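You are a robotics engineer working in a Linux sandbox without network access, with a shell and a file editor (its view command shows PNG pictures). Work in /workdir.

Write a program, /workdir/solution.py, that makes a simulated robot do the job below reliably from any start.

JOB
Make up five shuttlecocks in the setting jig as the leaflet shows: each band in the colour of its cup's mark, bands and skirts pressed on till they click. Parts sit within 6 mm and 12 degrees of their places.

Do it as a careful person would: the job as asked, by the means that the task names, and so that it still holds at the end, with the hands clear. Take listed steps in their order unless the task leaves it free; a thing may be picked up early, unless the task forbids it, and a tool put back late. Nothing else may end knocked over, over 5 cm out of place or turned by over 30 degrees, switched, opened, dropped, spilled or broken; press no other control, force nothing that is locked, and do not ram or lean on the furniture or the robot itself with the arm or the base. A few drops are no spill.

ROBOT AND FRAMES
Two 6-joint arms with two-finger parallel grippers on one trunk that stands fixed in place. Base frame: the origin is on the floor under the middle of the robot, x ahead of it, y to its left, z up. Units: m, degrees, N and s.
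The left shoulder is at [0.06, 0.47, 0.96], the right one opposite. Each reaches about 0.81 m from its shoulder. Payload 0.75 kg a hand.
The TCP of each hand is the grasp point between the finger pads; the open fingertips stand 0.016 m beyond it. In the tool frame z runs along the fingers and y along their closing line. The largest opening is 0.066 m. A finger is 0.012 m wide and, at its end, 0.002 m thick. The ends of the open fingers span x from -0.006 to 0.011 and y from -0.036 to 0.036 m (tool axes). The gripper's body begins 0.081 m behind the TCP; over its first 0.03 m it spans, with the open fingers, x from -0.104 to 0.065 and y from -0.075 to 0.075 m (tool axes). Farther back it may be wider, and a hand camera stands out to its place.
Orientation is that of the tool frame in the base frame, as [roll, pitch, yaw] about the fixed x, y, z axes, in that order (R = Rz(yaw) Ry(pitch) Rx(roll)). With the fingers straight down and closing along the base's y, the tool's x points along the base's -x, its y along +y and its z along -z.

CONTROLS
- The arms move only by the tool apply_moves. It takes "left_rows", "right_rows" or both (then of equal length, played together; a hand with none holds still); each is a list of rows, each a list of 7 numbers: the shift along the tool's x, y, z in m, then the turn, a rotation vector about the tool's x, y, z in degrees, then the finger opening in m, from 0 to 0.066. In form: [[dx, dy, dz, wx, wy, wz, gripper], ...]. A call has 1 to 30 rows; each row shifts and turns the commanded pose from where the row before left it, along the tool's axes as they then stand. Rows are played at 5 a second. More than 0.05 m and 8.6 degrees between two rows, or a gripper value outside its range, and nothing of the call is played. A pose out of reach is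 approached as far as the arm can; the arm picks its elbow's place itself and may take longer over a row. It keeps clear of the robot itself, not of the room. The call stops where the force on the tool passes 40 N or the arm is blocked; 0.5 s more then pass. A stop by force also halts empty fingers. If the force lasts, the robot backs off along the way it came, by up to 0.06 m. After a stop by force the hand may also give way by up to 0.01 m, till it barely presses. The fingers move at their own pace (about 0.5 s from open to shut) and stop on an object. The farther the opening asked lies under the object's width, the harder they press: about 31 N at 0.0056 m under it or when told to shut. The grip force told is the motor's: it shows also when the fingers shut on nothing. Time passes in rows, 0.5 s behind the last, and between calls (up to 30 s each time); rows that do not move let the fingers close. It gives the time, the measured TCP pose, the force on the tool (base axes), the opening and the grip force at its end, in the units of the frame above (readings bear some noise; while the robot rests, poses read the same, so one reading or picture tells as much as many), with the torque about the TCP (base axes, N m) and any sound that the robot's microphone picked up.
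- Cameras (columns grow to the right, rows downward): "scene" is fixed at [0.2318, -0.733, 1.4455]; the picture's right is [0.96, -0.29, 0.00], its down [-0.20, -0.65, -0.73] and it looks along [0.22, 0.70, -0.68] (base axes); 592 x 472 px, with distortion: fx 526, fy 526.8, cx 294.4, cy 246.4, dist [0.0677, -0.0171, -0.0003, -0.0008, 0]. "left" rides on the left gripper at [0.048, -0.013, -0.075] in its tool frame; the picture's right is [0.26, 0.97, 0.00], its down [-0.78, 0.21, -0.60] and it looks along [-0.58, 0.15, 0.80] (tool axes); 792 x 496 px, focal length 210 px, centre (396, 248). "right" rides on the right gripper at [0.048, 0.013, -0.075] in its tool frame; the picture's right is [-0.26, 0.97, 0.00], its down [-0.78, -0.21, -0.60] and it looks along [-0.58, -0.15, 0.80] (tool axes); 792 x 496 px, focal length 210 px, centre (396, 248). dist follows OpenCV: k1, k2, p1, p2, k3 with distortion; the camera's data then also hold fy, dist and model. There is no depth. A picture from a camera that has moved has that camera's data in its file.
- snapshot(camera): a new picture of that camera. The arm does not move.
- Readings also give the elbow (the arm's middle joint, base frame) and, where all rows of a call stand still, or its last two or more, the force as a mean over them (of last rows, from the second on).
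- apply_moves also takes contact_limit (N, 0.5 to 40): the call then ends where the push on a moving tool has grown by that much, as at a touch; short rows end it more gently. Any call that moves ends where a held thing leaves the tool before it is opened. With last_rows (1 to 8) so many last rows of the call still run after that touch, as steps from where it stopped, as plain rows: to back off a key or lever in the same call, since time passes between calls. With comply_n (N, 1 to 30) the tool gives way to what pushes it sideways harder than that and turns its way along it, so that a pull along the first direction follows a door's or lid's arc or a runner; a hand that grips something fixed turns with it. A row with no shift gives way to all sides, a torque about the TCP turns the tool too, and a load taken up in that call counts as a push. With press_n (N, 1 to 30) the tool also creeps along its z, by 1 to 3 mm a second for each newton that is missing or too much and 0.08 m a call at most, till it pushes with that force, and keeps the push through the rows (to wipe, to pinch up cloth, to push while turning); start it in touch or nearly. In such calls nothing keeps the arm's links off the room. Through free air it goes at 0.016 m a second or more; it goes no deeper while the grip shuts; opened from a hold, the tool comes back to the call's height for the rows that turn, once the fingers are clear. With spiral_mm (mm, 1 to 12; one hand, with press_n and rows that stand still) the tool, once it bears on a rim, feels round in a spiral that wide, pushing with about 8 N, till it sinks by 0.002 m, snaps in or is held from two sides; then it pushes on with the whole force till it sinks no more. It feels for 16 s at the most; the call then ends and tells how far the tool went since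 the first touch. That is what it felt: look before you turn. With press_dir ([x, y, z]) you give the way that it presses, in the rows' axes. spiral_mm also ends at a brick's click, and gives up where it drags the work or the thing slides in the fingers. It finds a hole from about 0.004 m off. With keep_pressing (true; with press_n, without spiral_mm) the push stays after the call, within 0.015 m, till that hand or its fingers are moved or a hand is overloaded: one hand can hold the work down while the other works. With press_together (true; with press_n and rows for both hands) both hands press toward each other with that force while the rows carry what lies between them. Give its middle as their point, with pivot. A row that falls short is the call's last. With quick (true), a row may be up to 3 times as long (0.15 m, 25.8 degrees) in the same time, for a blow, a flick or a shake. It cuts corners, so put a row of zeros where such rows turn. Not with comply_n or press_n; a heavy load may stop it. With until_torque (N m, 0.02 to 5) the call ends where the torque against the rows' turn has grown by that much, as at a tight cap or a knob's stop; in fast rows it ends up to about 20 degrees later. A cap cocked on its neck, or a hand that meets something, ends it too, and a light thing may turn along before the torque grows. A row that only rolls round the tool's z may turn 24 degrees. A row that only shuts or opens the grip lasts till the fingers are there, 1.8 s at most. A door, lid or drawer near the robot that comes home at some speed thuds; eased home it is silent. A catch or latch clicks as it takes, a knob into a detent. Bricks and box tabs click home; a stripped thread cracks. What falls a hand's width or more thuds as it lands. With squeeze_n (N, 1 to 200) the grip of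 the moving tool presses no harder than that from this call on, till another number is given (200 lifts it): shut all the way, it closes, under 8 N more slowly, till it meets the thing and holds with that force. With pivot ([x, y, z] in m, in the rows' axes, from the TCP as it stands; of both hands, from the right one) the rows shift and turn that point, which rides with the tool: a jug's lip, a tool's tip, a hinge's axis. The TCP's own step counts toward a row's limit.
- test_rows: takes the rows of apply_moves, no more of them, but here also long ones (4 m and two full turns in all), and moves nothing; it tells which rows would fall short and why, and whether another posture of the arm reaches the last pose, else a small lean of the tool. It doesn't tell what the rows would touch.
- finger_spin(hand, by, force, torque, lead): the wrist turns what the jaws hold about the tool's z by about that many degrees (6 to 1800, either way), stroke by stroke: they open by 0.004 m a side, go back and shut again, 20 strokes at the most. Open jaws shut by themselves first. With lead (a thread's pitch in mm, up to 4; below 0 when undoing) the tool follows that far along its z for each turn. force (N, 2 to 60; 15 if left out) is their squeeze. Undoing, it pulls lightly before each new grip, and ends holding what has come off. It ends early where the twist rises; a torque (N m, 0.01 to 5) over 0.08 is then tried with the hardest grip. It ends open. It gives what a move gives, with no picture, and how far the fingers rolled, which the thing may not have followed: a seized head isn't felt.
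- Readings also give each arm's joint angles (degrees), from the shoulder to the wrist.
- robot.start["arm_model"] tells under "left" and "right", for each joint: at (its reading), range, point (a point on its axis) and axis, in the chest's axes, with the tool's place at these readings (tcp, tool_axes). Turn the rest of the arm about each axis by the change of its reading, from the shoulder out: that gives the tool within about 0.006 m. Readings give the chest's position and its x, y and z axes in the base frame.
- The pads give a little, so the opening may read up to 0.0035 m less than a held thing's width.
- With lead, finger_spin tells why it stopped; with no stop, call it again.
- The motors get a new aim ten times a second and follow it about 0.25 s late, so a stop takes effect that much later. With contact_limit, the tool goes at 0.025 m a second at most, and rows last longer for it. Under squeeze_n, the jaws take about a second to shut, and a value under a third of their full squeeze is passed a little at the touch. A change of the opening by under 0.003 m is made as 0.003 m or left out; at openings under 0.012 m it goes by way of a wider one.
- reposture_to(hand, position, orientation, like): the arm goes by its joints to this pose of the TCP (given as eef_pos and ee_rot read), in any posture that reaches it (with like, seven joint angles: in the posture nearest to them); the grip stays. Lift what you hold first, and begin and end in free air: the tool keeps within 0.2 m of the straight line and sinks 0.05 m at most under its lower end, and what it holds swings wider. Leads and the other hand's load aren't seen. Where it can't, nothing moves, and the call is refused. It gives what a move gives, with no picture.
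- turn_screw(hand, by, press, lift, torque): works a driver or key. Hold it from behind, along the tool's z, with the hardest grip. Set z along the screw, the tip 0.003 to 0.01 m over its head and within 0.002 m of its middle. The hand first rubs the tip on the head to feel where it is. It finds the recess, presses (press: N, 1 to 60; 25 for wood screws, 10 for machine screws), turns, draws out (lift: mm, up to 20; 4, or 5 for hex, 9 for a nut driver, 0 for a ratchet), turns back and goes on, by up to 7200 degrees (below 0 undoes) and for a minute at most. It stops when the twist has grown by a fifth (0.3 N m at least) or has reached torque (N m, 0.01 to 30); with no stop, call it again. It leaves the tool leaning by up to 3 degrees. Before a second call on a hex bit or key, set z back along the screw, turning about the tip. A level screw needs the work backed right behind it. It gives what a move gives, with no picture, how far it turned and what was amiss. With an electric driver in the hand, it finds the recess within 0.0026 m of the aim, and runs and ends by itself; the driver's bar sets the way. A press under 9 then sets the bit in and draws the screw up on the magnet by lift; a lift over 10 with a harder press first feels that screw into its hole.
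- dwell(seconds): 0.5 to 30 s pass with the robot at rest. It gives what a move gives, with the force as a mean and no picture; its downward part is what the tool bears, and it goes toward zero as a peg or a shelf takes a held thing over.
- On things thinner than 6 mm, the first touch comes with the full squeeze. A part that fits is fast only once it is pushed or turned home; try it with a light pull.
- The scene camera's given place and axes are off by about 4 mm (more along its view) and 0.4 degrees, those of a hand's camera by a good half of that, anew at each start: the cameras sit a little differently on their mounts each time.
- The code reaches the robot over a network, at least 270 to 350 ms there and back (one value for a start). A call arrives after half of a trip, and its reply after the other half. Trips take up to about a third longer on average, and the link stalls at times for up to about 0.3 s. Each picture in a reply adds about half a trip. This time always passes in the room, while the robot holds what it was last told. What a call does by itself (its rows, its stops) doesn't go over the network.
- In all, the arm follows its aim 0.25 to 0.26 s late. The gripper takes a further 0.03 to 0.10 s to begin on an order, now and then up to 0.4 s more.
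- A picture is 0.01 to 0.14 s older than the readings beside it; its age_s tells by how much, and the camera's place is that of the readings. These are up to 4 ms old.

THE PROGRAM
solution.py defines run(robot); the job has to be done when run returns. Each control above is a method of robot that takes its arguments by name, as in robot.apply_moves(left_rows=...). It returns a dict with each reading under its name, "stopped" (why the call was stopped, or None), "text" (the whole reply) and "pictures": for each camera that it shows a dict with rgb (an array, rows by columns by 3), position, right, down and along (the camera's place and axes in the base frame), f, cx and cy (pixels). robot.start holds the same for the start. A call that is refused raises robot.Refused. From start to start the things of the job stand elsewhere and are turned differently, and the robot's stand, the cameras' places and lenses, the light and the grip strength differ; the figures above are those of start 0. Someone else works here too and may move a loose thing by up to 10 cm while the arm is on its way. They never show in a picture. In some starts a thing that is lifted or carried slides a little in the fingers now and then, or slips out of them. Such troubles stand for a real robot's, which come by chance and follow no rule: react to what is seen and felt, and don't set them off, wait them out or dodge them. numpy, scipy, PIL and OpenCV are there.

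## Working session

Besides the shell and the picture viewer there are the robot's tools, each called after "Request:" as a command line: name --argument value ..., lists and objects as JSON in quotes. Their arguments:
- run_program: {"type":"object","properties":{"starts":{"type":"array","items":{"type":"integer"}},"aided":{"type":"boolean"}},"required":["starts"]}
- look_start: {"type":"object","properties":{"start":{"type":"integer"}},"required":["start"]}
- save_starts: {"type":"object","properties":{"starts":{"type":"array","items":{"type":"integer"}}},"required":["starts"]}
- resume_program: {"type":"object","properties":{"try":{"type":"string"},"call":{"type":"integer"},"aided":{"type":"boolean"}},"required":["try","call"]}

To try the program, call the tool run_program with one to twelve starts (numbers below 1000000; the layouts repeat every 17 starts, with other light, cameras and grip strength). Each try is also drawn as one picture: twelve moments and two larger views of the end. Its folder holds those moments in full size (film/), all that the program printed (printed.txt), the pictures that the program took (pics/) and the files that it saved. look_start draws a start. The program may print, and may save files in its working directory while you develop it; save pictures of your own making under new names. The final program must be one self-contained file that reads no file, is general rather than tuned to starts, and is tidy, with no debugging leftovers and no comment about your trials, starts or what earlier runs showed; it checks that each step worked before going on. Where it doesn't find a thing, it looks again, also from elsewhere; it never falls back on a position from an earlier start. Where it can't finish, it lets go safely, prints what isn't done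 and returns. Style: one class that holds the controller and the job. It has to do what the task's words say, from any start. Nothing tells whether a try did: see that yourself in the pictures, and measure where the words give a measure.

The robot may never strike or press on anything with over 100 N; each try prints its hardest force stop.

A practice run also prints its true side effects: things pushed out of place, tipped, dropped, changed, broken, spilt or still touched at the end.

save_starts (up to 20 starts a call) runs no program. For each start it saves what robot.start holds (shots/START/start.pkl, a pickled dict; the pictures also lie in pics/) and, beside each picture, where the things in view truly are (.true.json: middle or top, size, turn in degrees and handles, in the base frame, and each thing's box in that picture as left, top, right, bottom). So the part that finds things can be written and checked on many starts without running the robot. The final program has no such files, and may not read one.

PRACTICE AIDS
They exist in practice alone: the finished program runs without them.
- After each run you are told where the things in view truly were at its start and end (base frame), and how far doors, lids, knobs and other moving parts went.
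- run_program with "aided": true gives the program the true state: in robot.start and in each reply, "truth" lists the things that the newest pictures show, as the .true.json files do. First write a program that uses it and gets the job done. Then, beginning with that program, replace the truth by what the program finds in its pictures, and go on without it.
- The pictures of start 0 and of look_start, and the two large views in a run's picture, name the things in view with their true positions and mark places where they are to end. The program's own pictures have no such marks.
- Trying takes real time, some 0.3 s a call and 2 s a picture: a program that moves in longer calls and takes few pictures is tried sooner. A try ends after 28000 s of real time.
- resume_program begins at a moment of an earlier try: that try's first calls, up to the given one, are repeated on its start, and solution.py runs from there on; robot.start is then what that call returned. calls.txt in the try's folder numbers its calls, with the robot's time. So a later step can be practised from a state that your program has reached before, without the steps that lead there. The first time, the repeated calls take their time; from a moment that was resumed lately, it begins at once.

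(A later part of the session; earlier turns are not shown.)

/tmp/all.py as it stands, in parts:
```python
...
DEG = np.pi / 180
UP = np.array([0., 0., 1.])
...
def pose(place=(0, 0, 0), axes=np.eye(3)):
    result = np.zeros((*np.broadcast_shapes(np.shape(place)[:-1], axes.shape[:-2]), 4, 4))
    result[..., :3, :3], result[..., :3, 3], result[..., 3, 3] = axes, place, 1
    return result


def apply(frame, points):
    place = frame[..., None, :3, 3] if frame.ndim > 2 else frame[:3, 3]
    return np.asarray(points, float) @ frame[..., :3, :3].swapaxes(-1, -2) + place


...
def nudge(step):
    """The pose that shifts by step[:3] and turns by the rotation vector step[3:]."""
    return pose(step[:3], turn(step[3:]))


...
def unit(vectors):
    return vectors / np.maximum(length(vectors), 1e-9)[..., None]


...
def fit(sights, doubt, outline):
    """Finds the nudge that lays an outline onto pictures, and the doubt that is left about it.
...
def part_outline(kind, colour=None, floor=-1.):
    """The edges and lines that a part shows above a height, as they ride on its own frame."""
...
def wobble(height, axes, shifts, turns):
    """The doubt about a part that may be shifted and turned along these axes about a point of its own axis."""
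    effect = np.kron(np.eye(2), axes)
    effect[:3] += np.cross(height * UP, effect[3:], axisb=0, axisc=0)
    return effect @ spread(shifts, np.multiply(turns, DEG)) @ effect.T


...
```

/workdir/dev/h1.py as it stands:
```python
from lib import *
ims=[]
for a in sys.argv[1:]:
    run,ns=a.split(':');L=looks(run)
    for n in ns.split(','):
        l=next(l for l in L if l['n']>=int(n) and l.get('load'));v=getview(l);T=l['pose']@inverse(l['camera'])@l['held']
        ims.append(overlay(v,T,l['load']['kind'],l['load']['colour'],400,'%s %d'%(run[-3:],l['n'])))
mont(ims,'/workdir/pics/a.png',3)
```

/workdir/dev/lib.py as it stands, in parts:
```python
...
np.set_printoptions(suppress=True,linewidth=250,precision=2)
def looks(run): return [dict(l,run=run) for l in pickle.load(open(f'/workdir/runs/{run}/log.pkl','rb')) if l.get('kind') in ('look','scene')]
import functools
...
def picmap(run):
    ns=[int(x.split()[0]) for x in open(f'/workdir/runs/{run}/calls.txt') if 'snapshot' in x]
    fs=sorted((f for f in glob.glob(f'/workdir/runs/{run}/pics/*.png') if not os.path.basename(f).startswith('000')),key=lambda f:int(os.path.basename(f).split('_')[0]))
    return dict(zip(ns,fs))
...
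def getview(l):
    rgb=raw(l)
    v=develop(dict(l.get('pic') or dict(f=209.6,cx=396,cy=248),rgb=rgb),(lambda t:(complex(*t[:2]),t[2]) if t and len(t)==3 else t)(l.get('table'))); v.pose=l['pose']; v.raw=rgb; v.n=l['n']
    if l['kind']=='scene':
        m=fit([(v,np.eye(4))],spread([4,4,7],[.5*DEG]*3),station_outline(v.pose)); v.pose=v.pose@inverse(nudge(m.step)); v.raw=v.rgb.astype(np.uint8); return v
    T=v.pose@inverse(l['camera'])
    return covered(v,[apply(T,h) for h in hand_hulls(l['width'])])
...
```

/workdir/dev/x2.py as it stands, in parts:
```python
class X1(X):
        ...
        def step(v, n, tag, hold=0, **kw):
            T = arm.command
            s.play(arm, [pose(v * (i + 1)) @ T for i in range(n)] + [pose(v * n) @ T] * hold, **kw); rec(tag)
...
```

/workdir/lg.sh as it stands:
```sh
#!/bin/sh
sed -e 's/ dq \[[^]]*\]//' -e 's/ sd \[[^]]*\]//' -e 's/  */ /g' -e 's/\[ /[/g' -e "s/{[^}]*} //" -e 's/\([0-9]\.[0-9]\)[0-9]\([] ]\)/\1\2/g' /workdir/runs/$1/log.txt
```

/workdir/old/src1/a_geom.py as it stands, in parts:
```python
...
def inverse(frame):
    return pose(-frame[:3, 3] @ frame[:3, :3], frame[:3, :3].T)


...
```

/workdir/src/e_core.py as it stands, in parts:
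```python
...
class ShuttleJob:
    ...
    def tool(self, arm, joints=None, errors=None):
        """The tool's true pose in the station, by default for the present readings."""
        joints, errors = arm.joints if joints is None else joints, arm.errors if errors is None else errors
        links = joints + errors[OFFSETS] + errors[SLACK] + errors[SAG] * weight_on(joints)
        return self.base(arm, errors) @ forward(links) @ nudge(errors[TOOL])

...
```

```bash
cd /workdir/dev && cat > k1.py <<'EOF'
import re,glob,sys,numpy as np
def vec(s): return np.array([float(x) for x in s.split()])
out=[]
for f in sorted(glob.glob('/workdir/runs/0[234]*/log.txt')):
    run=f.split('/')[3]
    if run[:3]<(sys.argv[1:] or ['029'])[0]: continue
    kind=None
    for l in open(f):
        l=re.sub(r'\s+',' ',l).replace('[ ','[').replace(' ]',']')
        m=re.match(r'\[(\d+)\] (.*)',l)
        if not m: continue
        n,t=m.groups()
        if t.startswith('PICK ') and 'FAILED' not in t:
            arm,kind=t.split()[1:3]; g=int(re.search(r'grasp (-?\d+)',t).group(1)); tilt=int(re.search(r'\]/(\d+)',t).group(1)); z0=vec(re.search(r'\[(.*?)\]/',t).group(1))[2];s=None;w0=None
        elif kind!='skirt' or tilt: continue
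        elif t.startswith('grip') and w0 is None: w0=float(t.split()[4]); zt=vec(re.search(r'at \[(.*?)\]',t).group(1))[2]
        elif t.startswith('PUT') and ' q ' in t:
            z1=vec(re.search(r'\[(.*?)\]/',t).group(1))[2]; s='%s %4s %s g%-2d e%d w%.1f'%(run[:3]+run[9:],n,arm[0],g,vec(re.search(r' q \[(.*?)\]',t).group(1))[2],w0);odd=False;k=0
        elif s is None: continue
        elif t.startswith('LOAD'):
            a=re.findall(r'\[(.*?)\]',t);q=float(re.search(r'q ([\d.]+)',t).group(1));w=float(re.search(r'w ([\d.]+)',t).group(1))
            s+=' L(%s|%s q%.2f%s)'%(a[0],a[1],q,' w%.1f'%w if abs(w-w0)>.3 else '')
            tr=re.findall(r'true \[(.*?)\]/(\d+)',t)
            if tr and k==0: s+='T[%s]/%s'%tr[-1]
            odd|=q<.38 or abs(vec(a[0])).max()>1.8 or abs(vec(a[1])).max()>3
        elif t.startswith('push'): z=float(t.split()[3])
        elif t.startswith('PRESS'): s+=' P%s raw%.1f'%(re.search(r'above (\S+)',t).group(1),z-zt-z1+z0);k+=1
        elif t.startswith('PUT'):
            out.append((odd or k>1 or 'ok' not in t,s+' '+t.split()[1],g));s=None
print(len(out),sum(o[0] for o in out))
for o,s,g in out:
    if o: print(s[:300])
for g in sorted({o[2] for o in out}): print(g,sum(o[2]==g for o in out),sum(o[2]==g and o[0] for o in out),sum(o[2]==g and 'FAIL' in o[1] for o in out),end=' | ')
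EOF
python k1.py 031
```

```text
157 85
031150  207 l g0  e58 w60.8 FAILED
031150  262 l g0  e57 w59.2 L(1.7 -0.1 6.7|-0.7 1.1 q0.45) P0.8 raw-5.8 L(-0.7 -0. 0.6|0.3 0.7 q0.42 w58.9) ok
031150 1786 l g21 e37 w60.8 L(0.2 -0.1 2.1|1.3 0.3 q0.51) P-1.0 raw-3.3 L(-0.5 -0.2 1.7|0.5 1.8 q0.58) ok
031150 1866 l g21 e37 w61.4 FAILED
031150 1955 l g40 e34 w60.8 L(-3.9 -0.2 4.8|-0.5 -3.2 q0.33 w59.2)T[-0.5 3.4 2.]/3 P2.2 raw3.0 L(-0.6 -0.1 0.2|0.5 -1. q0.32 w58.9) L(-0.1 -0. -0.8|0.1 -1.7 q0.29 w58.9) FAILED
031150 1975 l g40 e56 w60.8 L(-1.1 0.2 0.5|0.8 -0.6 q0.37 w58.9)T[-0.7 3.7 3.9]/4 P1.9 raw-3.0 L(-0. 0.2 -0.|-0. 0.3 q0.36 w58.9) FAILED
031151 1353 r g15 e85 w61.6 FAILED
031151 1622 l g21 e39 w61.6 FAILED
031151 1677 l g40 e36 w62.6 L(-6.5 0.7 3.6|6.2 -3. q0.42 w59.8)T[-0.4 0.3 0.5]/7 P-0.4 raw2.5 L(-0. -0. 0.5|0.2 1.8 q0.40 w59.8) FAILED
031151 1969 l g8  e47 w60.5 FAILED
031152 1418 l g21 e39 w62.0 FAILED
031153  121 l g0  e89 w58.1 L(1.3 -0.4 9.2|-4.4 1.5 q0.43)T[-1. 0.1 1.8]/5 P-1.7 raw-10.3 L(-1. -0.2 2.2|-0.5 0.5 q0.50 w57.8) ok
031153  723 r g27 e78 w61.5 L(-0.3 0. 0.8|-0.1 0.3 q0.37) P-1.3 raw-1.9 L(-0.4 -0.1 1.7|-0. -0.1 q0.38) ok
031153  770 l g40 e38 w61.5 L(-1.4 0.1 3.3|0.6 -2.2 q0.43) P0.1 raw3.1 L(0. 0.2 0.4|-0. 1.2 q0.51) FAILED
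031153  839 l g40 e32 w60.2 L(-1.4 -0. 3.6|-1.3 -1.1 q0.58 w59.8)T[-0.2 0. 1.6]/2 P-2.4 raw-6.0 L(0.1 -0.4 2.5|-2.3 -1.6 q0.59 w59.2) ok
031153 1021 l g8  e43 w59.8 L(0.1 -0.1 4.9|-1.7 0.2 q0.54)T[0.1 0.2 0.7]/1 P0.5 raw-4.3 L(1.2 -0.1 0.1|-0. 1.6 q0.54) ok
031154  180 l g0  e57 w60.8 L(-2. 0.1 0.8|0.6 -1.2 q0.52)T[-1. 1.2 1.9]/4 P-1.0 raw-0.8 L(-0.7 -0.1 1.4|-0.1 0.4 q0.52 w60.2) ok
031154  873 l g21 e37 w61.4 FAILED
031154  945 l g21 e36 w61.4 L(0.3 -0. 0.2|-0.2 0.1 q0.59)T[0.5 -0.1 1.1]/0 P-1.4 raw-1.5 L(-0.5 -0.1 2.6|-0.3 0.4 q0.60 w60.2) ok
031154 1027 l g40 e32 w61.6 L(1.1 0.1 -0.5|1.2 -0.9 q0.37) P-1.0 raw0.3 L(-0. -0.2 0.5|-1. -0.2 q0.47) ok
031157 1742 l g21 e36 w62.2 FAILED
031157 1863 l g21 e36 w61.9 FAILED
031162  162 l g0  e57 w60.0 FAILED
031162  250 l g0  e57 w60.2 L(-1.2 -0.1 6.8|-0.7 0.2 q0.51) P0.0 raw-5.2 L(-1.3 -0.1 0.9|0.3 0.4 q0.48) ok
031162 1149 l g21 e36 w60.2 FAILED
031162 1304 r g15 e86 w60.6 L(-0.2 0.3 3.|4.1 2. q0.58 w59.9) P0.1 raw-2.9 L(-0.1 0.1 0.7|0.2 0.9 q0.55 w59.7) ok
031162 1384 r g8  e61 w61.7 FAILED
031162 1452 r g8  e61 w61.6 L(-1. 0.2 2.5|1.4 1.8 q0.34)T[0.9 0.3 -0.4]/0 P5.0 raw2.7 L(0.4 -0.2 0.4|-2.4 -1.2 q0.37 w61.2) L(-0.2 0.1 -0.5|-0.4 -0.9 q0.35 w61.2) P0.8 raw-1.7 L(0. 0.1 0.4|-0.1 0.5 q0.41 w61.2) ok
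031162 1558 l g21 e36 w60.6 L(-1.8 0. 5.9|-0.1 -2.2 q0.59)T[-0.3 -0.3 0.9]/3 P0.2 raw-5.1 L(0.5 -0.1 0.1|0.2 1.3 q0.53) ok
032170  129 l g0  e90 w62.6 L(0.5 -0. 8.5|-0.7 1. q0.53 w58.9)T[-0. 0.5 0.1]/1 P0.7 raw-7.8 L(-0.4 0.1 -0.1|0.4 0.9 q0.50 w58.9) ok
032170  185 l g0  e52 w63.4 L(14.1 0.7 7.9|-2.1 -5.3 q0.22 w56.2)T[-0.5 -0.5 21.8]/0 P-4.3 raw-4.2 L(14.6 1.9 7.1|-5.2 -5.9 q0.24 w56.2) ok
033164  532 r g33 e82 w61.6 L(-0.4 -0.2 1.1|0.1 -0.8 q0.37) P0.4 raw-0.7 L(0.2 -0.2 -0.|0.1 0.9 q0.45) ok
033164  583 l g40 e37 w63.2 L(0.3 0.1 -0.1|0.6 -0.1 q0.37) P0.8 raw1.0 L(0.2 -0. -0.2|-0.1 0.5 q0.42) ok
033166  595 r g33 e62 w62.4 L(0.8 -0.1 -0.|0.9 1. q0.30) P-1.1 raw-1.2 L(-0.4 -0.1 1.|0.5 0.8 q0.31) ok
033166  755 l g8  e39 w63.2 L(0.6 -0.1 -0.1|0.1 1.4 q0.51 w62.9) P1.7 raw1.8 L(0.1 -0.1 2.4|-0.4 -4. q0.49 w61.8) L(-1. -0. 0.5|-0.1 -0.8 q0.49 w61.8) P0.4 raw-2.0 L(0.7 -0. -0.1|0.2 2. q0.50 w61.8) ok
033169  188 l g0  e46 w60.5 L(-0. 0.1 2.2|0.2 0.3 q0.40 w59.0) P0.5 raw-3.6 L(-0.3 -0. 0.2|-0.1 0.6 q0.42 w59.0) ok
033169  672 r g33 e59 w62.3 L(-0.1 0.3 -0.4|0.9 -1.7 q0.34) P-1.5 raw-1.1 L(-0.7 0.2 2.3|2. 0.5 q0.36 w61.6) ok
033169  728 l g33 e29 w61.6 L(-2. 0.1 2.9|-0.5 -1.9 q0.49) P2.3 raw-0.6 L(-0.3 0.2 1.1|1.1 -2.3 q0.48 w61.2) L(-0.3 0.1 0.3|0.6 0.6 q0.49 w60.8) FAILED
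033169  815 l g40 e37 w59.0 L(0. 0.3 -0.8|0.5 0.6 q0.30) P4.0 raw-3.2 L(0.4 0.1 0.1|0.1 -1.6 q0.30) L(0.5 0.2 0.|-0. 0.3 q0.27) P-1.4 raw-8.6 L(1.6 0.2 -0.4|2.5 -2.4 q0.31 w58.3) ok
033169  879 l g21 e39 w61.2 L(-0.7 0.1 3.|0.1 -0.3 q0.47) P-0.3 raw-3.4 L(0.2 0.1 0.5|0. 1.2 q0.46) ok
033173  607 r g27 e57 w61.7 L(0. 0.2 2.8|-0.8 -0.7 q0.40) P-0.4 raw-3.2 L(0.2 -0.1 0.7|-0.4 0.8 q0.41) ok
033173  711 l g21 e38 w61.0 L(-0.2 -0.1 3.7|-0. -0.2 q0.51) P4.2 raw0.5 L(-0.1 -0.1 0.2|0. -1.1 q0.55) L(0.5 0. 0.1|-0.1 -0.4 q0.52) P0.4 raw-3.7 L(-0.7 -0.2 0.3|0.1 -0.1 q0.51) ok
033173  768 l g8  e38 w62.2 L(1.3 -0. 0.8|0.7 1.7 q0.45) P-1.4 raw-2.1 L(-0.8 0. 1.9|-0.1 0.7 q0.49 w61.7) ok
033175  145 l g0  e55 w61.2 L(-2.7 -0.1 2.2|0.8 -1.2 q0.51 w60.4) P0.0 raw-0.6 L(-0.3 -0.1 -0.1|0.1 0.2 q0.52 w60.8) ok
033175  512 l g21 e34 w61.2 L(-0.6 -0.1 3.5|-0.5 -0.2 q0.56) P0.3 raw-3.1 L(-0.6 -0.1 0.5|0.1 0.1 q0.58) ok
033175  623 r g8  e63 w61.2 L(-0.4 0.1 1.9|-0.3 0.2 q0.38) P-0.6 raw-2.5 L(0.5 -0.2 0.9|-0.6 1.5 q0.35) ok
033175  676 l g21 e34 w62.3 L(0.6 0.1 2.9|2.8 1.7 q0.54 w61.2) P0.6 raw-2.2 L(0.1 0. 0.3|0.1 0.7 q0.56 w61.2) ok
033176  585 r g21 e97 w61.3 L(0.5 -0.2 2.6|0.3 0.2 q0.45) P0.2 raw-2.3 L(-0.3 0. 0.5|-0.3 0.6 q0.53) ok
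033176  719 l g33 e37 w61.1 L(1.5 -0. 0.1|-0.4 1.1 q0.33) P0.6 raw0.4 L(-1.1 -0.1 0.2|0.1 1.1 q0.32) ok
033177  114 l g0  e44 w60.5 L(-0.4 -0.1 -0.6|-0.6 1.9 q0.36) P0.6 raw-0.7 L(0. -0.1 0.|0. 0.5 q0.41) ok
033177  577 r g33 e63 w61.1 L(-0.5 0.2 1.3|0.4 -1.4 q0.30) P-0.8 raw-2.1 L(-0.3 -0.1 1.1|-0.7 -0.3 q0.35 w60.5) ok
033177  690 l g21 e37 w61.1 L(0.8 -0.3 3.6|-0.5 0.1 q0.48) P-0.9 raw-4.6 L(0.3 -0. 1.6|-0.7 0.5 q0.50 w60.5) ok
033177  747 l g8  e35 w60.5 L(-0.9 0.2 6.2|-0.1 -0.5 q0.49) P2.2 raw-6.0 L(-2.6 -0.5 3.3|-4.8 -0.8 q0.44 w59.2) L(-1.9 -0.2 1.|-0.2 -1.5 q0.41 w59.2) FAILED
033177  827 l g8  e35 w61.1 L(0.6 -0.1 2.4|0.1 0.6 q0.47) P0.5 raw-1.8 L(-0.1 -0. 0.7|0.8 0.3 q0.45) ok
033187  113 l g0  e90 w59.5 L(1.3 0. -2.3|0.3 1.5 q0.51) P0.6 raw-3.0 L(-0. 0.1 0.1|0. 1.5 q0.53) ok
033187  164 l g0  e52 w61.2 L(0.6 -0.1 4.6|-0.5 0.9 q0.44) P0.3 raw-4.2 L(-0.4 -0.1 0.4|0.1 0.5 q0.49) ok
033187  532 l g21 e38 w63.6 L(0.3 -0.2 -0.1|0. 1.5 q0.57) P5.2 raw5.3 L(0.1 -0.1 0.1|0.3 0.4 q0.55 w61.9) L(-0. -0.2 0.1|0.4 0.3 q0.59 w61.9) P0.8 raw1.0 L(-0. -0.2 0.2|0.5 1.1 q0.60 w61.9) ok
033187  642 l g40 e39 w61.4 L(-1.7 0. 2.7|-0. -2.1 q0.43) P-0.2 raw-2.8 L(-0.2 0.1 0.4|-0.1 0.1 q0.41) ok
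033187  696 l g21 e39 w58.1 L(1.3 0. -2.|0.7 -0.7 q0.50) P0.7 raw-8.9 L(-0.1 -0.1 0.1|0.2 0.6 q0.54) ok
034178  140 l g0  e60 w61.0 L(0.2 -0. 1.9|0.6 0.5 q0.47) P0.9 raw-1.0 L(-0.4 0. 0.3|-0.4 0.7 q0.49) ok
034178  524 l g21 e40 w60.8 L(-1. -0.1 3.1|-0.6 -0.3 q0.53) P-0.4 raw-4.4 L(-0.6 -0.3 0.6|0.3 0.5 q0.56) ok
034178  553 r g15 e86 w60.1 L(-0.4 -0.2 -2.4|-1.3 -0.3 q0.62) P0.5 raw-0.7 L(-0.1 -0.1 0.4|-0.2 0.3 q0.54 w59.6) ok
034178  607 l g40 e37 w60.1 L(-3.9 0.3 3.4|0.6 -3.5 q0.37) P-0.9 raw-7.9 L(-0.6 0.1 1.|0.7 -0.5 q0.48 w59.6) ok
034180  588 l g21 e34 w60.5 L(-1.8 -0. 2.9|-0.5 -1.4 q0.57) P0.3 raw-4.7 L(-0.4 0.1 0.4|-0.2 0.8 q0.55) ok
034180  696 r g15 e66 w61.3 L(1.1 -0.3 2.6|-0.7 0.6 q0.47) P0.1 raw-2.5 L(0.6 -0.4 0.4|-0.9 1.2 q0.50) ok
034181  534 r g33 e82 w61.4 L(-0.3 -0.2 1.|1.1 -0.9 q0.37) P-0.0 raw-1.1 L(0.1 0. 0.6|0.9 0.9 q0.40) ok
034181  585 l g40 e38 w62.3 L(-2. -0.1 0.3|0.8 -1.7 q0.34) P-0.4 raw-0.7 L(0.4 -0.1 0.1|0.1 0.8 q0.37 w61.9) ok
034181  693 l g8  e40 w61.4 L(0.8 -0.1 3.4|-0.7 0.6 q0.49) P0.1 raw-3.3 L(-0.3 -0. 0.5|-0.1 1.5 q0.52) ok
034182  663 l g21 e34 w62.2 L(0.8 -0.5 1.2|-1.1 1.5 q0.51) P11.3 raw10.1 L(0.3 -0.2 0.|0.1 0.3 q0.52) L(0.2 -0.2 0.1|0.2 0.1 q0.53) P0.6 raw-0.6 L(-0.1 -0.3 0.5|-0. -0. q0.51) ok
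034182  808 r g15 e68 w61.9 L(1.8 -0.1 3.|-0.8 0.9 q0.42) P-0.2 raw-3.2 L(0.5 -0.3 0.7|-0.1 1.2 q0.48) ok
034183  554 l g40 e42 w61.8 L(-0.9 -0.1 2.7|1.1 -1.1 q0.48 w61.4) P0.1 raw-2.6 L(-0.1 -0. 0.2|-0. 0.7 q0.52 w61.4) ok
034183  596 r g33 e62 w61.4 L(0.9 0.1 1.7|-0.6 -0.3 q0.33) P0.2 raw-1.5 L(0.2 0.1 0.6|0.2 1.4 q0.35) ok
034183  705 l g21 e39 w63.0 L(2. 0.1 0.6|0.3 1.6 q0.55) P-0.0 raw-0.7 L(0.3 0.2 0.4|0.7 1.5 q0.51 w62.6) ok
034183  760 l g15 e49 w62.7 L(0.7 0. 2.3|1.4 1.9 q0.51 w61.6) P0.2 raw-2.0 L(-0.2 -0. 0.3|0.2 1.1 q0.52 w61.8) ok
034184  541 l g21 e37 w60.9 L(0.6 0.1 4.4|0.4 -0.5 q0.53) P0.1 raw-4.7 L(-0. -0.1 0.5|0.4 0.8 q0.55) ok
034184  569 r g15 e84 w61.1 L(0.6 -0.1 2.3|0.9 0.3 q0.52) P-0.5 raw-2.8 L(-0.2 0.1 1.5|0.4 0.2 q0.54 w60.3) ok
034184  712 l g21 e37 w60.9 L(-0.1 0.1 -0.4|0.7 -0.4 q0.51) P-1.9 raw-1.9 L(-1.4 -0.2 2.1|0.1 -0.5 q0.53 w60.3) ok
034190  607 r g33 e64 w62.3 L(0.2 -0.1 2.4|-2.2 -0.9 q0.34) P-0.4 raw-2.8 L(0.4 -0.3 0.7|0. 1.4 q0.30) ok
034190  653 l g40 e41 w62.1 L(-0.4 0.2 0.4|-0.5 -0.8 q0.34) P-0.3 raw-0.7 L(-0.5 0.4 0.5|0.8 -0.3 q0.41) ok
034190  711 l g21 e38 w62.3 L(-0. -0.3 0.6|-1.6 -0. q0.53) P4.0 raw3.4 L(-0. -0.2 0.6|-0.5 -2.5 q0.50) L(-0.2 -0.1 -0.1|0.2 -0.5 q0.55) P-0.2 raw-1.5 L(-0.1 -0.1 0.1|0.3 0.9 q0.53) ok
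034194  116 l g8  e57 w60.7 L(-1.2 -0.1 -0.|-0.1 -0.8 q0.44) P1.0 raw-0.2 L(-2. 0.1 0.8|-0.4 -0.5 q0.44) ok
034194  768 l g40 e41 w63.3 L(-3.6 0.1 2.|5.7 -5.1 q0.53 w60.3) P3.4 raw1.3 L(-1.3 0.8 1.6|5.6 -2.1 q0.47 w58.8) L(-1.1 -0.3 -0.3|0.5 -1.7 q0.52 w58.8) FAILED
034194  782 l g40 e61 w63.3 L(-0.2 -0.2 -0.|0.3 -0.2 q0.40 w58.8) P-1.3 raw-6.5 L(-0.2 -0.2 0.2|0.3 -0.2 q0.44 w58.8) FAILED
034194  848 l g40 e36 w61.9 L(1.4 0.2 -2.3|-0.4 -4.2 q0.36) P1.9 raw4.5 L(0.1 0. -0.3|-0.4 0.9 q0.36) FAILED
034194  947 r g33 e63 w62.8 L(1.7 0.2 0.9|-0.4 -0.2 q0.37) P-0.5 raw-1.4 L(-0.3 0.3 0.7|0.5 0.1 q0.28) ok
0 26 14 2 | 8 28 11 3 | 15 16 7 1 | 21 43 25 7 | 27 4 2 0 | 33 17 10 1 | 40 23 16 7 | 
```

```bash
cd /workdir/dev && export OMP_NUM_THREADS=1; python h1.py 034_start194:851,861,771,920,1002 034_start178:610
```

```text
(no output)
```

View /workdir/pics/a.png

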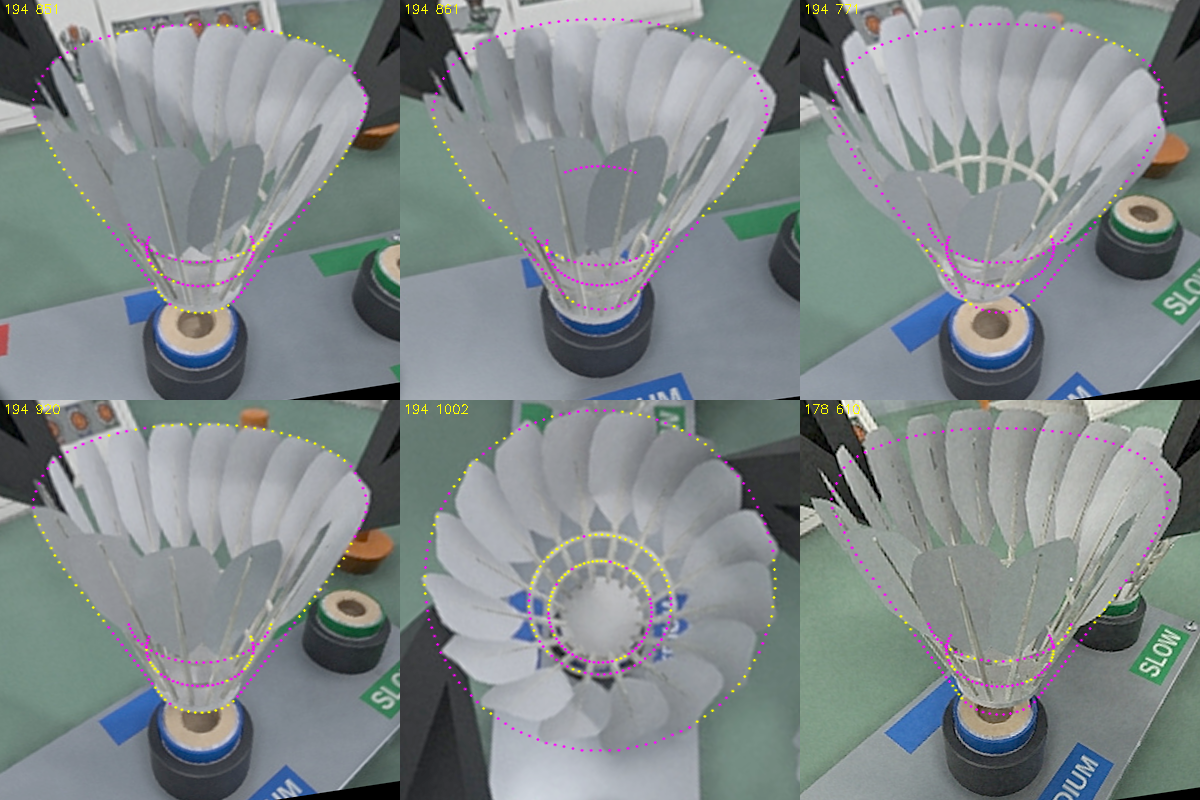

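```bash
cd /workdir/dev && cat > k2.py <<'EOF'
"collects pre-press in-hand looks of skirts with the foot's true place in the tool (from the post-press pose)"
from lib import *
import re
D=[]
for d in sorted(glob.glob('/workdir/runs/0*_*')):
    run=os.path.basename(d)
    if run[:3] not in('024','029','031','033','034') or not os.path.exists(d+'/log.pkl'): continue
    L={l['n']:l for l in looks(run)};kind=None
    for l in open(d+'/log.txt'):
        l=re.sub(r'\s+',' ',l).replace('[ ','[').replace(' ]',']');m=re.match(r'\[(\d+)\] (.*)',l)
        if not m: continue
        n,t=int(m.group(1)),m.group(2)
        if t.startswith('PICK ') and 'FAILED' not in t:
            kind=t.split()[2];tilt=int(re.search(r'\]/(\d+)',t).group(1));c=None;w0=None
        elif kind!='skirt' or tilt: continue
        elif t.startswith('grip') and w0 is None: w0=float(t.split()[4])
        elif t.startswith('PUT') and ' q ' in t: c=[];place=np.array([float(x) for x in re.search(r'\[(.*?)\]/',t).group(1).split()])
        elif c is None: continue
        elif t.startswith('LOAD'): c.append(n)
        elif t.startswith('PUT'):
            special=(run,c[:1])==('034_start194',[851])
            if len(c)==2 and ('ok' in t or special) and abs(place[2]-25.6)<.1:
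                a,b=L[c[0]],L[c[1]];tool=b['pose']@inverse(b['camera']);held=a['held']
                if run[:3]<'033': held=held@pose(4*max(61-w0,0)*UP)
                foot=held[:3,3] if special else apply(inverse(tool),place+(0,0,.7))
                sight=unit(apply(inverse(held),a['camera'][:3,3])-30*UP)
                D.append(dict(a={k:v for k,v in a.items() if k not in('parts','truth')},held=held,foot=foot,axes=tool[:3,:3],dw=a['width']-b['width'],w0=w0,view=np.arccos(sight[2])/DEG,name='%s:%d'%(run,c[0])))
            c=None;kind=None
pickle.dump(D,open('/tmp/k2.pkl','wb'));print(len(D),sum(abs(d['dw'])<.25 for d in D),np.histogram([d['view'] for d in D],range(0,90,10)))
EOF
export OMP_NUM_THREADS=1; python k2.py; cat > k3.py <<'EOF'
from lib import *
D=[d for d in pickle.load(open('/tmp/k2.pkl','rb')) if abs(d['dw'])<.25]
base=part_outline('skirt')
def sub_(e,k): return SimpleNamespace(**{n:v[k] for n,v in vars(e).items()})
def waistless(lo,hi,rep=1):
    def o(view,frame):
        e=base(view,frame);z=e.points[:,2];ring=e.inside==e.outside
        k=np.flatnonzero(ring|(z<lo)|(z>hi));f=np.flatnonzero(~ring&(z<lo))
        return sub_(e,np.r_[k,np.tile(f,rep-1)].astype(int))
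    return o
O={'base':base,'w':waistless(8,42),'w2':waistless(8,42,2)}
for d in D:
    v=getview(d['a']);h=d['held'];doubt=wobble(64,h[:3,:3].T,(1,.3,2),(1.2,2,1));d['r']={}
    for n,o in O.items():
        for s in (.04,1,25):
            m=fit([(v,inverse(d['a']['camera'])@h)],s*doubt,o)
            d['r'][n,s]=(m.hits,m.quality,d['axes']@((h@nudge(m.step))[:3,3]-d['foot']),m.step)
    d['prior']=d['axes']@(h[:3,3]-d['foot'])
pickle.dump(D,open('/tmp/k3.pkl','wb'))
EOF
time python k3.py; cat > k4.py <<'EOF'
import pickle,numpy as np
np.set_printoptions(suppress=True,precision=1,linewidth=200)
D=pickle.load(open('/tmp/k3.pkl','rb'))
def choose(d,n,a,b):
    r=d['r'];c=r[n,1]
    if r[n,25][0]>b*c[0] and r[n,25][1]>.3: c=r[n,25]
    if c[0]<=a*r[n,.04][0]: c=r[n,.04]
    return c[2]
def rep(name,E):
    E=np.array(E);s=name.ljust(16)
    for sel in (V<25,(V>=25)&(V<55),V>=55):
        l=np.hypot(*E[sel,:2].T);z=E[sel,2];s+=' | n%d lat %.2f >1.5:%d >2.2:%d z %.2f+-%.2f >2:%d'%(sel.sum(),np.sqrt((l**2).mean()),(l>1.5).sum(),(l>2.2).sum(),z.mean(),z.std(),(abs(z)>2).sum())
    print(s)
V=np.array([d['view'] for d in D])
rep('prior',[d['prior'] for d in D])
for n in sorted({k[0] for k in D[0]['r']}):
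    for a,b in ((0,1.3),(1.1,1.3),(1.25,1.3),(0,1.1)): rep('%s %s %s'%(n,a,b),[choose(d,n,a,b) for d in D])
for d in D:
    e=choose(d,'base',0,1.3)
    if np.hypot(*e[:2])>1.8 or abs(e[2])>2: print(d['name'],'%.0f'%d['view'],d['prior'],[(k[1],v[0],v[2]) for k,v in d['r'].items() if k[0]=='base'].__repr__().replace('array',''))
EOF
python k4.py
```

```text
178 95 (array([ 2,  1, 60, 64, 34, 17,  0,  0]), array([ 0, 10, 20, 30, 40, 50, 60, 70, 80]))
prior            | n18 lat 1.65 >1.5:8 >2.2:4 z -0.17+-2.30 >2:7 | n77 lat 1.78 >1.5:32 >2.2:11 z -1.49+-1.65 >2:25 | n0 lat nan >1.5:0 >2.2:0 z nan+-nan >2:0
base 0 1.3       | n18 lat 1.02 >1.5:2 >2.2:1 z 0.15+-0.66 >2:0 | n77 lat 1.04 >1.5:8 >2.2:2 z -0.31+-0.64 >2:2 | n0 lat nan >1.5:0 >2.2:0 z nan+-nan >2:0
base 1.1 1.3     | n18 lat 1.22 >1.5:2 >2.2:1 z 0.07+-0.93 >2:0 | n77 lat 1.27 >1.5:22 >2.2:3 z -0.50+-0.79 >2:4 | n0 lat nan >1.5:0 >2.2:0 z nan+-nan >2:0
base 1.25 1.3    | n18 lat 1.45 >1.5:4 >2.2:3 z -0.22+-1.35 >2:2 | n77 lat 1.44 >1.5:28 >2.2:7 z -0.65+-0.86 >2:7 | n0 lat nan >1.5:0 >2.2:0 z nan+-nan >2:0
base 0 1.1       | n18 lat 1.04 >1.5:2 >2.2:1 z 0.14+-0.66 >2:0 | n77 lat 1.04 >1.5:8 >2.2:2 z -0.31+-0.65 >2:2 | n0 lat nan >1.5:0 >2.2:0 z nan+-nan >2:0
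w 0 1.3          | n18 lat 1.02 >1.5:2 >2.2:1 z 0.15+-0.66 >2:0 | n77 lat 1.01 >1.5:8 >2.2:1 z -0.29+-0.65 >2:2 | n0 lat nan >1.5:0 >2.2:0 z nan+-nan >2:0
w 1.1 1.3        | n18 lat 1.22 >1.5:2 >2.2:1 z 0.07+-0.93 >2:0 | n77 lat 1.30 >1.5:24 >2.2:4 z -0.49+-0.85 >2:5 | n0 lat nan >1.5:0 >2.2:0 z nan+-nan >2:0
w 1.25 1.3       | n18 lat 1.45 >1.5:4 >2.2:3 z -0.22+-1.35 >2:2 | n77 lat 1.41 >1.5:28 >2.2:6 z -0.63+-0.86 >2:7 | n0 lat nan >1.5:0 >2.2:0 z nan+-nan >2:0
w 0 1.1          | n18 lat 1.04 >1.5:2 >2.2:1 z 0.14+-0.66 >2:0 | n77 lat 1.01 >1.5:8 >2.2:1 z -0.28+-0.65 >2:2 | n0 lat nan >1.5:0 >2.2:0 z nan+-nan >2:0
w2 0 1.3         | n18 lat 1.02 >1.5:2 >2.2:1 z 0.15+-0.66 >2:0 | n77 lat 1.01 >1.5:7 >2.2:1 z -0.28+-0.64 >2:2 | n0 lat nan >1.5:0 >2.2:0 z nan+-nan >2:0
w2 1.1 1.3       | n18 lat 1.22 >1.5:2 >2.2:1 z 0.07+-0.93 >2:0 | n77 lat 1.24 >1.5:20 >2.2:3 z -0.47+-0.76 >2:4 | n0 lat nan >1.5:0 >2.2:0 z nan+-nan >2:0
w2 1.25 1.3      | n18 lat 1.45 >1.5:4 >2.2:3 z -0.22+-1.35 >2:2 | n77 lat 1.40 >1.5:26 >2.2:7 z -0.63+-0.85 >2:6 | n0 lat nan >1.5:0 >2.2:0 z nan+-nan >2:0
w2 0 1.1         | n18 lat 1.04 >1.5:2 >2.2:1 z 0.14+-0.66 >2:0 | n77 lat 1.02 >1.5:9 >2.2:1 z -0.28+-0.64 >2:2 | n0 lat nan >1.5:0 >2.2:0 z nan+-nan >2:0
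024_start102:461 38 [-1.5  1.2 -2.1] [(0.04, 111, ([-0. , -0.8,  0.4])), (1, 119, ([-1.2,  0.2,  2.4])), (25, 114, ([-1.1,  0.2,  2.4]))]
024_start108:449 32 [-1.7  0.5  0.4] [(0.04, 125, ([-1.5,  0.9,  0.6])), (1, 124, ([-1.5,  1. ,  0.5])), (25, 92, ([-0.6,  1.6, -0.8]))]
024_start109:699 36 [-0.6 -1.5  1. ] [(0.04, 107, ([ 0. , -0.9,  1.9])), (1, 115, ([-0.1, -0.4,  2.1])), (25, 116, ([-0.3, -0.3,  2.3]))]
029_start126:872 52 [ 1.6 -0.8 -0.9] [(0.04, 79, ([ 1.8, -0.8, -0.8])), (1, 79, ([ 2.5,  0.1, -0.7])), (25, 80, ([ 1.8, -0.7, -0.7]))]
031_start151:1791 10 [ 1.  -1.2 -0.7] [(0.04, 113, ([ 2.2, -2.1, -0.7])), (1, 115, ([ 1.9, -1.8, -0.3])), (25, 116, ([ 1.9, -1.5, -0.4]))]
033_start166:112 22 [ 2.2 -0.6 -0.8] [(0.04, 107, ([ 2.1, -0.6, -0.7])), (1, 109, ([ 1.8, -0.4, -0.6])), (25, 114, ([ 2. , -0.1, -0.9]))]
033_start173:660 47 [ 2.  -1.6 -0.2] [(0.04, 83, ([ 1.9, -1.6, -0.4])), (1, 78, ([ 1.5, -1.8, -0.3])), (25, 81, ([ 1.7, -1.7, -0.4]))]
real	0m48.581s
user	0m47.458s
sys	0m1.012s
/workdir/dev/k4.py:12: RuntimeWarning: Mean of empty slice.
  l=np.hypot(*E[sel,:2].T);z=E[sel,2];s+=' | n%d lat %.2f >1.5:%d >2.2:%d z %.2f+-%.2f >2:%d'%(sel.sum(),np.sqrt((l**2).mean()),(l>1.5).sum(),(l>2.2).sum(),z.mean(),z.std(),(abs(z)>2).sum())
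numpy/_core/_methods.py:144: RuntimeWarning: invalid value encountered in scalar divide
  ret = ret.dtype.type(ret / rcount)
numpy/_core/_methods.py:222: RuntimeWarning: Degrees of freedom <= 0 for slice
  ret = _var(a, axis=axis, dtype=dtype, out=out, ddof=ddof,
numpy/_core/_methods.py:180: RuntimeWarning: invalid value encountered in divide
  arrmean = um.true_divide(arrmean, div, out=arrmean,
numpy/_core/_methods.py:214: RuntimeWarning: invalid value encountered in scalar divide
  ret = ret.dtype.type(ret / rcount)
```

```bash
cd /workdir/dev && export OMP_NUM_THREADS=1; cat > k5.py <<'EOF'
from lib import *
D=[d for d in pickle.load(open('/tmp/k2.pkl','rb')) if d['name']=='034_start194:851']
d=D[0];l=d['a']
for src in ('jpg','png'):
    if src=='png':
        f=picmap(l['run']).get(l['n'])
        if not f: break
        raw=lambda l:np.array(Image.open(f).convert('RGB'))
        import lib;lib.raw=raw
    v=getview(l);h=d['held'];doubt=wobble(64,h[:3,:3].T,(1,.3,2),(1.2,2,1))
    for s in (.04,.3,.9,1,1.1,20,25,30):
        m=fit([(v,inverse(l['camera'])@h)],s*doubt,part_outline('skirt'));print(src,s,m.hits,'%.2f'%m.quality,m.step[:3],m.step[3:5]/DEG)
EOF
python k5.py; sed -i 's/((0,1.3),(1.1,1.3),(1.25,1.3),(0,1.1))/((0,1.3),(.9,1.3),(.95,1.3),(.999,1.3))/; s/(V<25,(V>=25)&(V<55),V>=55)/(V<45,V>=45)/' k4.py; python k4.py | head -13
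```

```text
jpg 0.04 76 0.43 [ 0.2   0.51 -0.07] [ 0.41 -0.06]
jpg 0.3 74 0.42 [ 0.37  0.93 -0.27] [ 0.72 -0.22]
jpg 0.9 82 0.46 [ 0.63  0.96 -0.45] [ 0.7  -0.32]
jpg 1 77 0.44 [ 0.44  0.96 -0.3 ] [ 0.75 -0.12]
jpg 1.1 80 0.45 [ 0.6   0.99 -0.47] [ 0.71 -0.35]
jpg 20 61 0.28 [17.81 -3.2  -5.61] [ -3.57 -12.48]
jpg 25 55 0.25 [23.67 -6.76 -3.05] [ -7.04 -17.73]
jpg 30 64 0.28 [25.44 -6.39 -5.01] [ -6.54 -18.94]
png 0.04 76 0.43 [ 0.2   0.54 -0.1 ] [ 0.43 -0.06]
png 0.3 80 0.45 [ 0.37  0.89 -0.28] [ 0.69 -0.07]
png 0.9 80 0.45 [ 0.39  0.95 -0.24] [ 0.76 -0.06]
png 1 69 0.37 [ 6.07 -0.32 -2.1 ] [-0.42 -4.19]
png 1.1 67 0.36 [ 6.09 -0.3  -2.08] [-0.43 -4.14]
png 20 64 0.28 [26.26 -6.42 -6.24] [ -6.38 -18.76]
png 25 63 0.27 [27.04 -6.63 -5.61] [ -6.36 -19.68]
png 30 66 0.28 [27.75 -6.47 -7.1 ] [ -6.51 -19.41]
prior            | n67 lat 1.80 >1.5:28 >2.2:11 z -1.17+-2.01 >2:25 | n28 lat 1.65 >1.5:12 >2.2:4 z -1.41+-1.42 >2:7
base 0 1.3       | n67 lat 0.92 >1.5:5 >2.2:1 z -0.11+-0.72 >2:2 | n28 lat 1.26 >1.5:5 >2.2:2 z -0.48+-0.45 >2:0
base 0.9 1.3     | n67 lat 0.92 >1.5:5 >2.2:1 z -0.11+-0.72 >2:2 | n28 lat 1.26 >1.5:5 >2.2:2 z -0.48+-0.45 >2:0
base 0.95 1.3    | n67 lat 0.92 >1.5:5 >2.2:1 z -0.11+-0.72 >2:2 | n28 lat 1.28 >1.5:5 >2.2:2 z -0.47+-0.45 >2:0
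base 0.999 1.3   | n67 lat 1.03 >1.5:10 >2.2:1 z -0.17+-0.83 >2:3 | n28 lat 1.28 >1.5:6 >2.2:2 z -0.46+-0.44 >2:0
w 0 1.3          | n67 lat 0.91 >1.5:5 >2.2:1 z -0.08+-0.71 >2:2 | n28 lat 1.22 >1.5:5 >2.2:1 z -0.49+-0.46 >2:0
w 0.9 1.3        | n67 lat 0.91 >1.5:5 >2.2:1 z -0.08+-0.71 >2:2 | n28 lat 1.22 >1.5:5 >2.2:1 z -0.49+-0.46 >2:0
w 0.95 1.3       | n67 lat 0.91 >1.5:5 >2.2:1 z -0.08+-0.71 >2:2 | n28 lat 1.22 >1.5:5 >2.2:1 z -0.49+-0.47 >2:0
w 0.999 1.3      | n67 lat 1.02 >1.5:9 >2.2:1 z -0.15+-0.83 >2:3 | n28 lat 1.24 >1.5:5 >2.2:1 z -0.51+-0.46 >2:0
w2 0 1.3         | n67 lat 0.92 >1.5:5 >2.2:1 z -0.10+-0.71 >2:2 | n28 lat 1.20 >1.5:4 >2.2:1 z -0.44+-0.46 >2:0
w2 0.9 1.3       | n67 lat 0.92 >1.5:5 >2.2:1 z -0.10+-0.71 >2:2 | n28 lat 1.20 >1.5:4 >2.2:1 z -0.44+-0.46 >2:0
w2 0.95 1.3      | n67 lat 0.92 >1.5:5 >2.2:1 z -0.10+-0.71 >2:2 | n28 lat 1.20 >1.5:4 >2.2:1 z -0.44+-0.46 >2:0
w2 0.999 1.3     | n67 lat 1.02 >1.5:10 >2.2:1 z -0.16+-0.82 >2:3 | n28 lat 1.25 >1.5:5 >2.2:1 z -0.46+-0.49 >2:0
```

```bash
cd /workdir/dev && export OMP_NUM_THREADS=1; sed -i "s/O={.*/O={'base':base}/; s/for s in (.04,1,25)/for s in (.1,.3,.9,1,1.1,3,25)/" k3.py && python k3.py && cat > k4.py <<'EOF'
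import pickle,numpy as np
np.set_printoptions(suppress=True,precision=1,linewidth=200)
D=pickle.load(open('/tmp/k3.pkl','rb'))
def choose(d,S):
    r=d['r'];c=max((r['base',s] for s in S),key=lambda x:x[0]);f=r['base',25]
    return (f if f[0]>1.3*c[0] and f[1]>.3 else c)[2]
V=np.array([d['view'] for d in D])
for S in ((1,),(.9,),(1.1,),(.3,),(1,.3),(1,.3,.1),(3,1,.3),(3,1,.3,.1)):
    E=np.array([choose(d,S) for d in D]);s=str(S).ljust(20)
    for sel in (V<45,V>=45):
        l=np.hypot(*E[sel,:2].T);z=E[sel,2];s+=' | n%d lat %.2f >1.5:%d >2.2:%d z %.2f+-%.2f >2:%d'%(sel.sum(),np.sqrt((l**2).mean()),(l>1.5).sum(),(l>2.2).sum(),z.mean(),z.std(),(abs(z)>2).sum())
    print(s)
EOF
python k4.py
```

```text
(1,)                 | n67 lat 0.92 >1.5:5 >2.2:1 z -0.11+-0.72 >2:2 | n28 lat 1.26 >1.5:5 >2.2:2 z -0.48+-0.45 >2:0
(0.9,)               | n67 lat 0.92 >1.5:5 >2.2:1 z -0.12+-0.71 >2:2 | n28 lat 1.20 >1.5:4 >2.2:0 z -0.47+-0.48 >2:0
(1.1,)               | n67 lat 0.91 >1.5:5 >2.2:1 z -0.11+-0.72 >2:2 | n28 lat 1.28 >1.5:5 >2.2:2 z -0.50+-0.53 >2:0
(0.3,)               | n67 lat 0.99 >1.5:6 >2.2:1 z -0.17+-0.73 >2:2 | n28 lat 1.28 >1.5:8 >2.2:2 z -0.54+-0.39 >2:0
(1, 0.3)             | n67 lat 0.96 >1.5:5 >2.2:1 z -0.14+-0.72 >2:2 | n28 lat 1.23 >1.5:7 >2.2:1 z -0.52+-0.43 >2:0
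(1, 0.3, 0.1)        | n67 lat 1.01 >1.5:7 >2.2:1 z -0.19+-0.78 >2:2 | n28 lat 1.23 >1.5:8 >2.2:1 z -0.53+-0.46 >2:0
(3, 1, 0.3)          | n67 lat 0.93 >1.5:5 >2.2:1 z -0.11+-0.77 >2:2 | n28 lat 1.21 >1.5:7 >2.2:1 z -0.50+-0.43 >2:0
(3, 1, 0.3, 0.1)     | n67 lat 0.96 >1.5:6 >2.2:1 z -0.12+-0.80 >2:2 | n28 lat 1.18 >1.5:7 >2.2:1 z -0.50+-0.47 >2:0
```

```bash
cd /workdir && ls old && grep -n -A22 'def let_go' old/src_023/h_work.py; for r in $(ls runs | grep -E '^0(2[4-9]|3)'); do [ -f runs/$r/log.txt ] && ./lg.sh $r | grep -E 'PICK|LOAD|\] PUT|PRESS' | awk -v r=$r '/PICK [lr]/{k=$4} /LOAD/{l=$0} /PUT None/{ if (match($0,/\]\/[0-9]+/)) {t=substr($0,RSTART+2,RLENGTH-2)+0; if(t>5 && t!=72 && t!=74 && t!=88 && t!=112 && t!=101){p=1; printf "%s %s %s tilt %d  <- %s",r,k,$1,t,substr(l,1,60)}}} /PUT (ok|FAILED)/{if(p){print " => " $3; p=0}}'; done
```

```text
lib.py
src1
src_019
src_021
src_023
src_028
src_029
src_030
src_031
src_031b
src_033
src_034
x_base.py
113:    def let_go(self, arm):
114-        """Sets whatever a hand still holds down on a free place, tilted as it may be, and lifts the open hand clear."""
115-        if self.holds(arm):
116-            kind, heights = arm.load.kind, self.heights(arm.load)
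117-            maps = with_margins(heights)
118-            ways = [self.prices([arm.grasp], place, maps) + (tilt_of(place),) for place in self.free_places(kind, True)]
119-            ways = [(price[arm.side, 0] + 3 * tilt, tools[arm.side, 0]) for price, tools, tilt in ways]
120-            for price, tool in sorted(ways, key=lambda way: way[0])[:3]:
121-                place = tool @ arm.grasp.held
122-                if tilt_of(inverse(arm.grasp.held) @ arm.held) > 10 * DEG:
123-                    place = resting(heights, kind, apply(place, [KINDS[kind].bulk * UP])[:, :2], (tool @ arm.held)[:3, :3])[0]
124-                if np.isfinite(price) and self.holds(arm) and self.rise(arm, 10):
125-                    self.put(arm, place)
126-        if self.holds(arm):
127-            clearance = gap(heights, apply(self.tool(arm) @ arm.held, KINDS[kind].shape))
128-            self.press(arm, lifted(self.tool(arm), -clearance), 8, 1)
129-        if arm.load:
130-            arm.view = None
131-        self.release(arm)
132-
133-    def press_home(self, part, cup):
134-        """Presses a band or skirt that sits on its cork; tells whether it has clicked."""
135-        maps = with_margins(self.heights(part, *(other for other in self.parts if other.cup == cup)))
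024_start109 cork [388] tilt 90  <- [276] LOAD [-1.4 -0.3 0.2] [-0.2 -0.5] q 0.9 w 23.0  => ok
024_start115 cone [878] tilt 12  <- [877] LOAD [2.9 -0. 4. ] [-1.4 18.9] q 0.8 w 16.2 SLID  => ok
028_start119 band [57] tilt 106  <-  => FAILED
028_start120 band [46] tilt 106  <-  => FAILED
028_start120 band [290] tilt 106  <- [137] LOAD [0.2 0.2 -0.9] [0.6 -1.2] q 0.7 w 25.5 true [1. 0 => ok
028_start122 band [49] tilt 106  <-  => FAILED
028_start122 band [711] tilt 106  <- [205] LOAD [-0.2 -0.1 -1.4] [-0.1 -2.1] q 0.6 w 25.9 true [0 => FAILED
029_start126 cork [388] tilt 90  <- [309] LOAD [-0.5 -0.4 0.1] [1.5 -1. ] q 0.8 w 24.2 true [0.  => ok
029_start136 band [1154] tilt 106  <- [975] LOAD [0.8 -0.3 0. ] [0.5 -0.4] q 0.8 w 6.4 true [-0.4  => ok
031_start150 band [1120] tilt 26  <- [1119] LOAD [-2.7 3.3 -8.3] [-5. -26.1] q 0.5 w 25.6 true [0 => ok
031_start152 cork [530] tilt 13  <- [529] LOAD [-0.6 -0. -0.1] [1.1 -10.4] q 0.8 w 24.2 true [2. => ok
034_start194 skirt [782] tilt 15  <- [781] LOAD [-1.1 -0.3 -0.3] [0.5 -1.7] q 0.5 w 58.8 SLID  => FAILED
```

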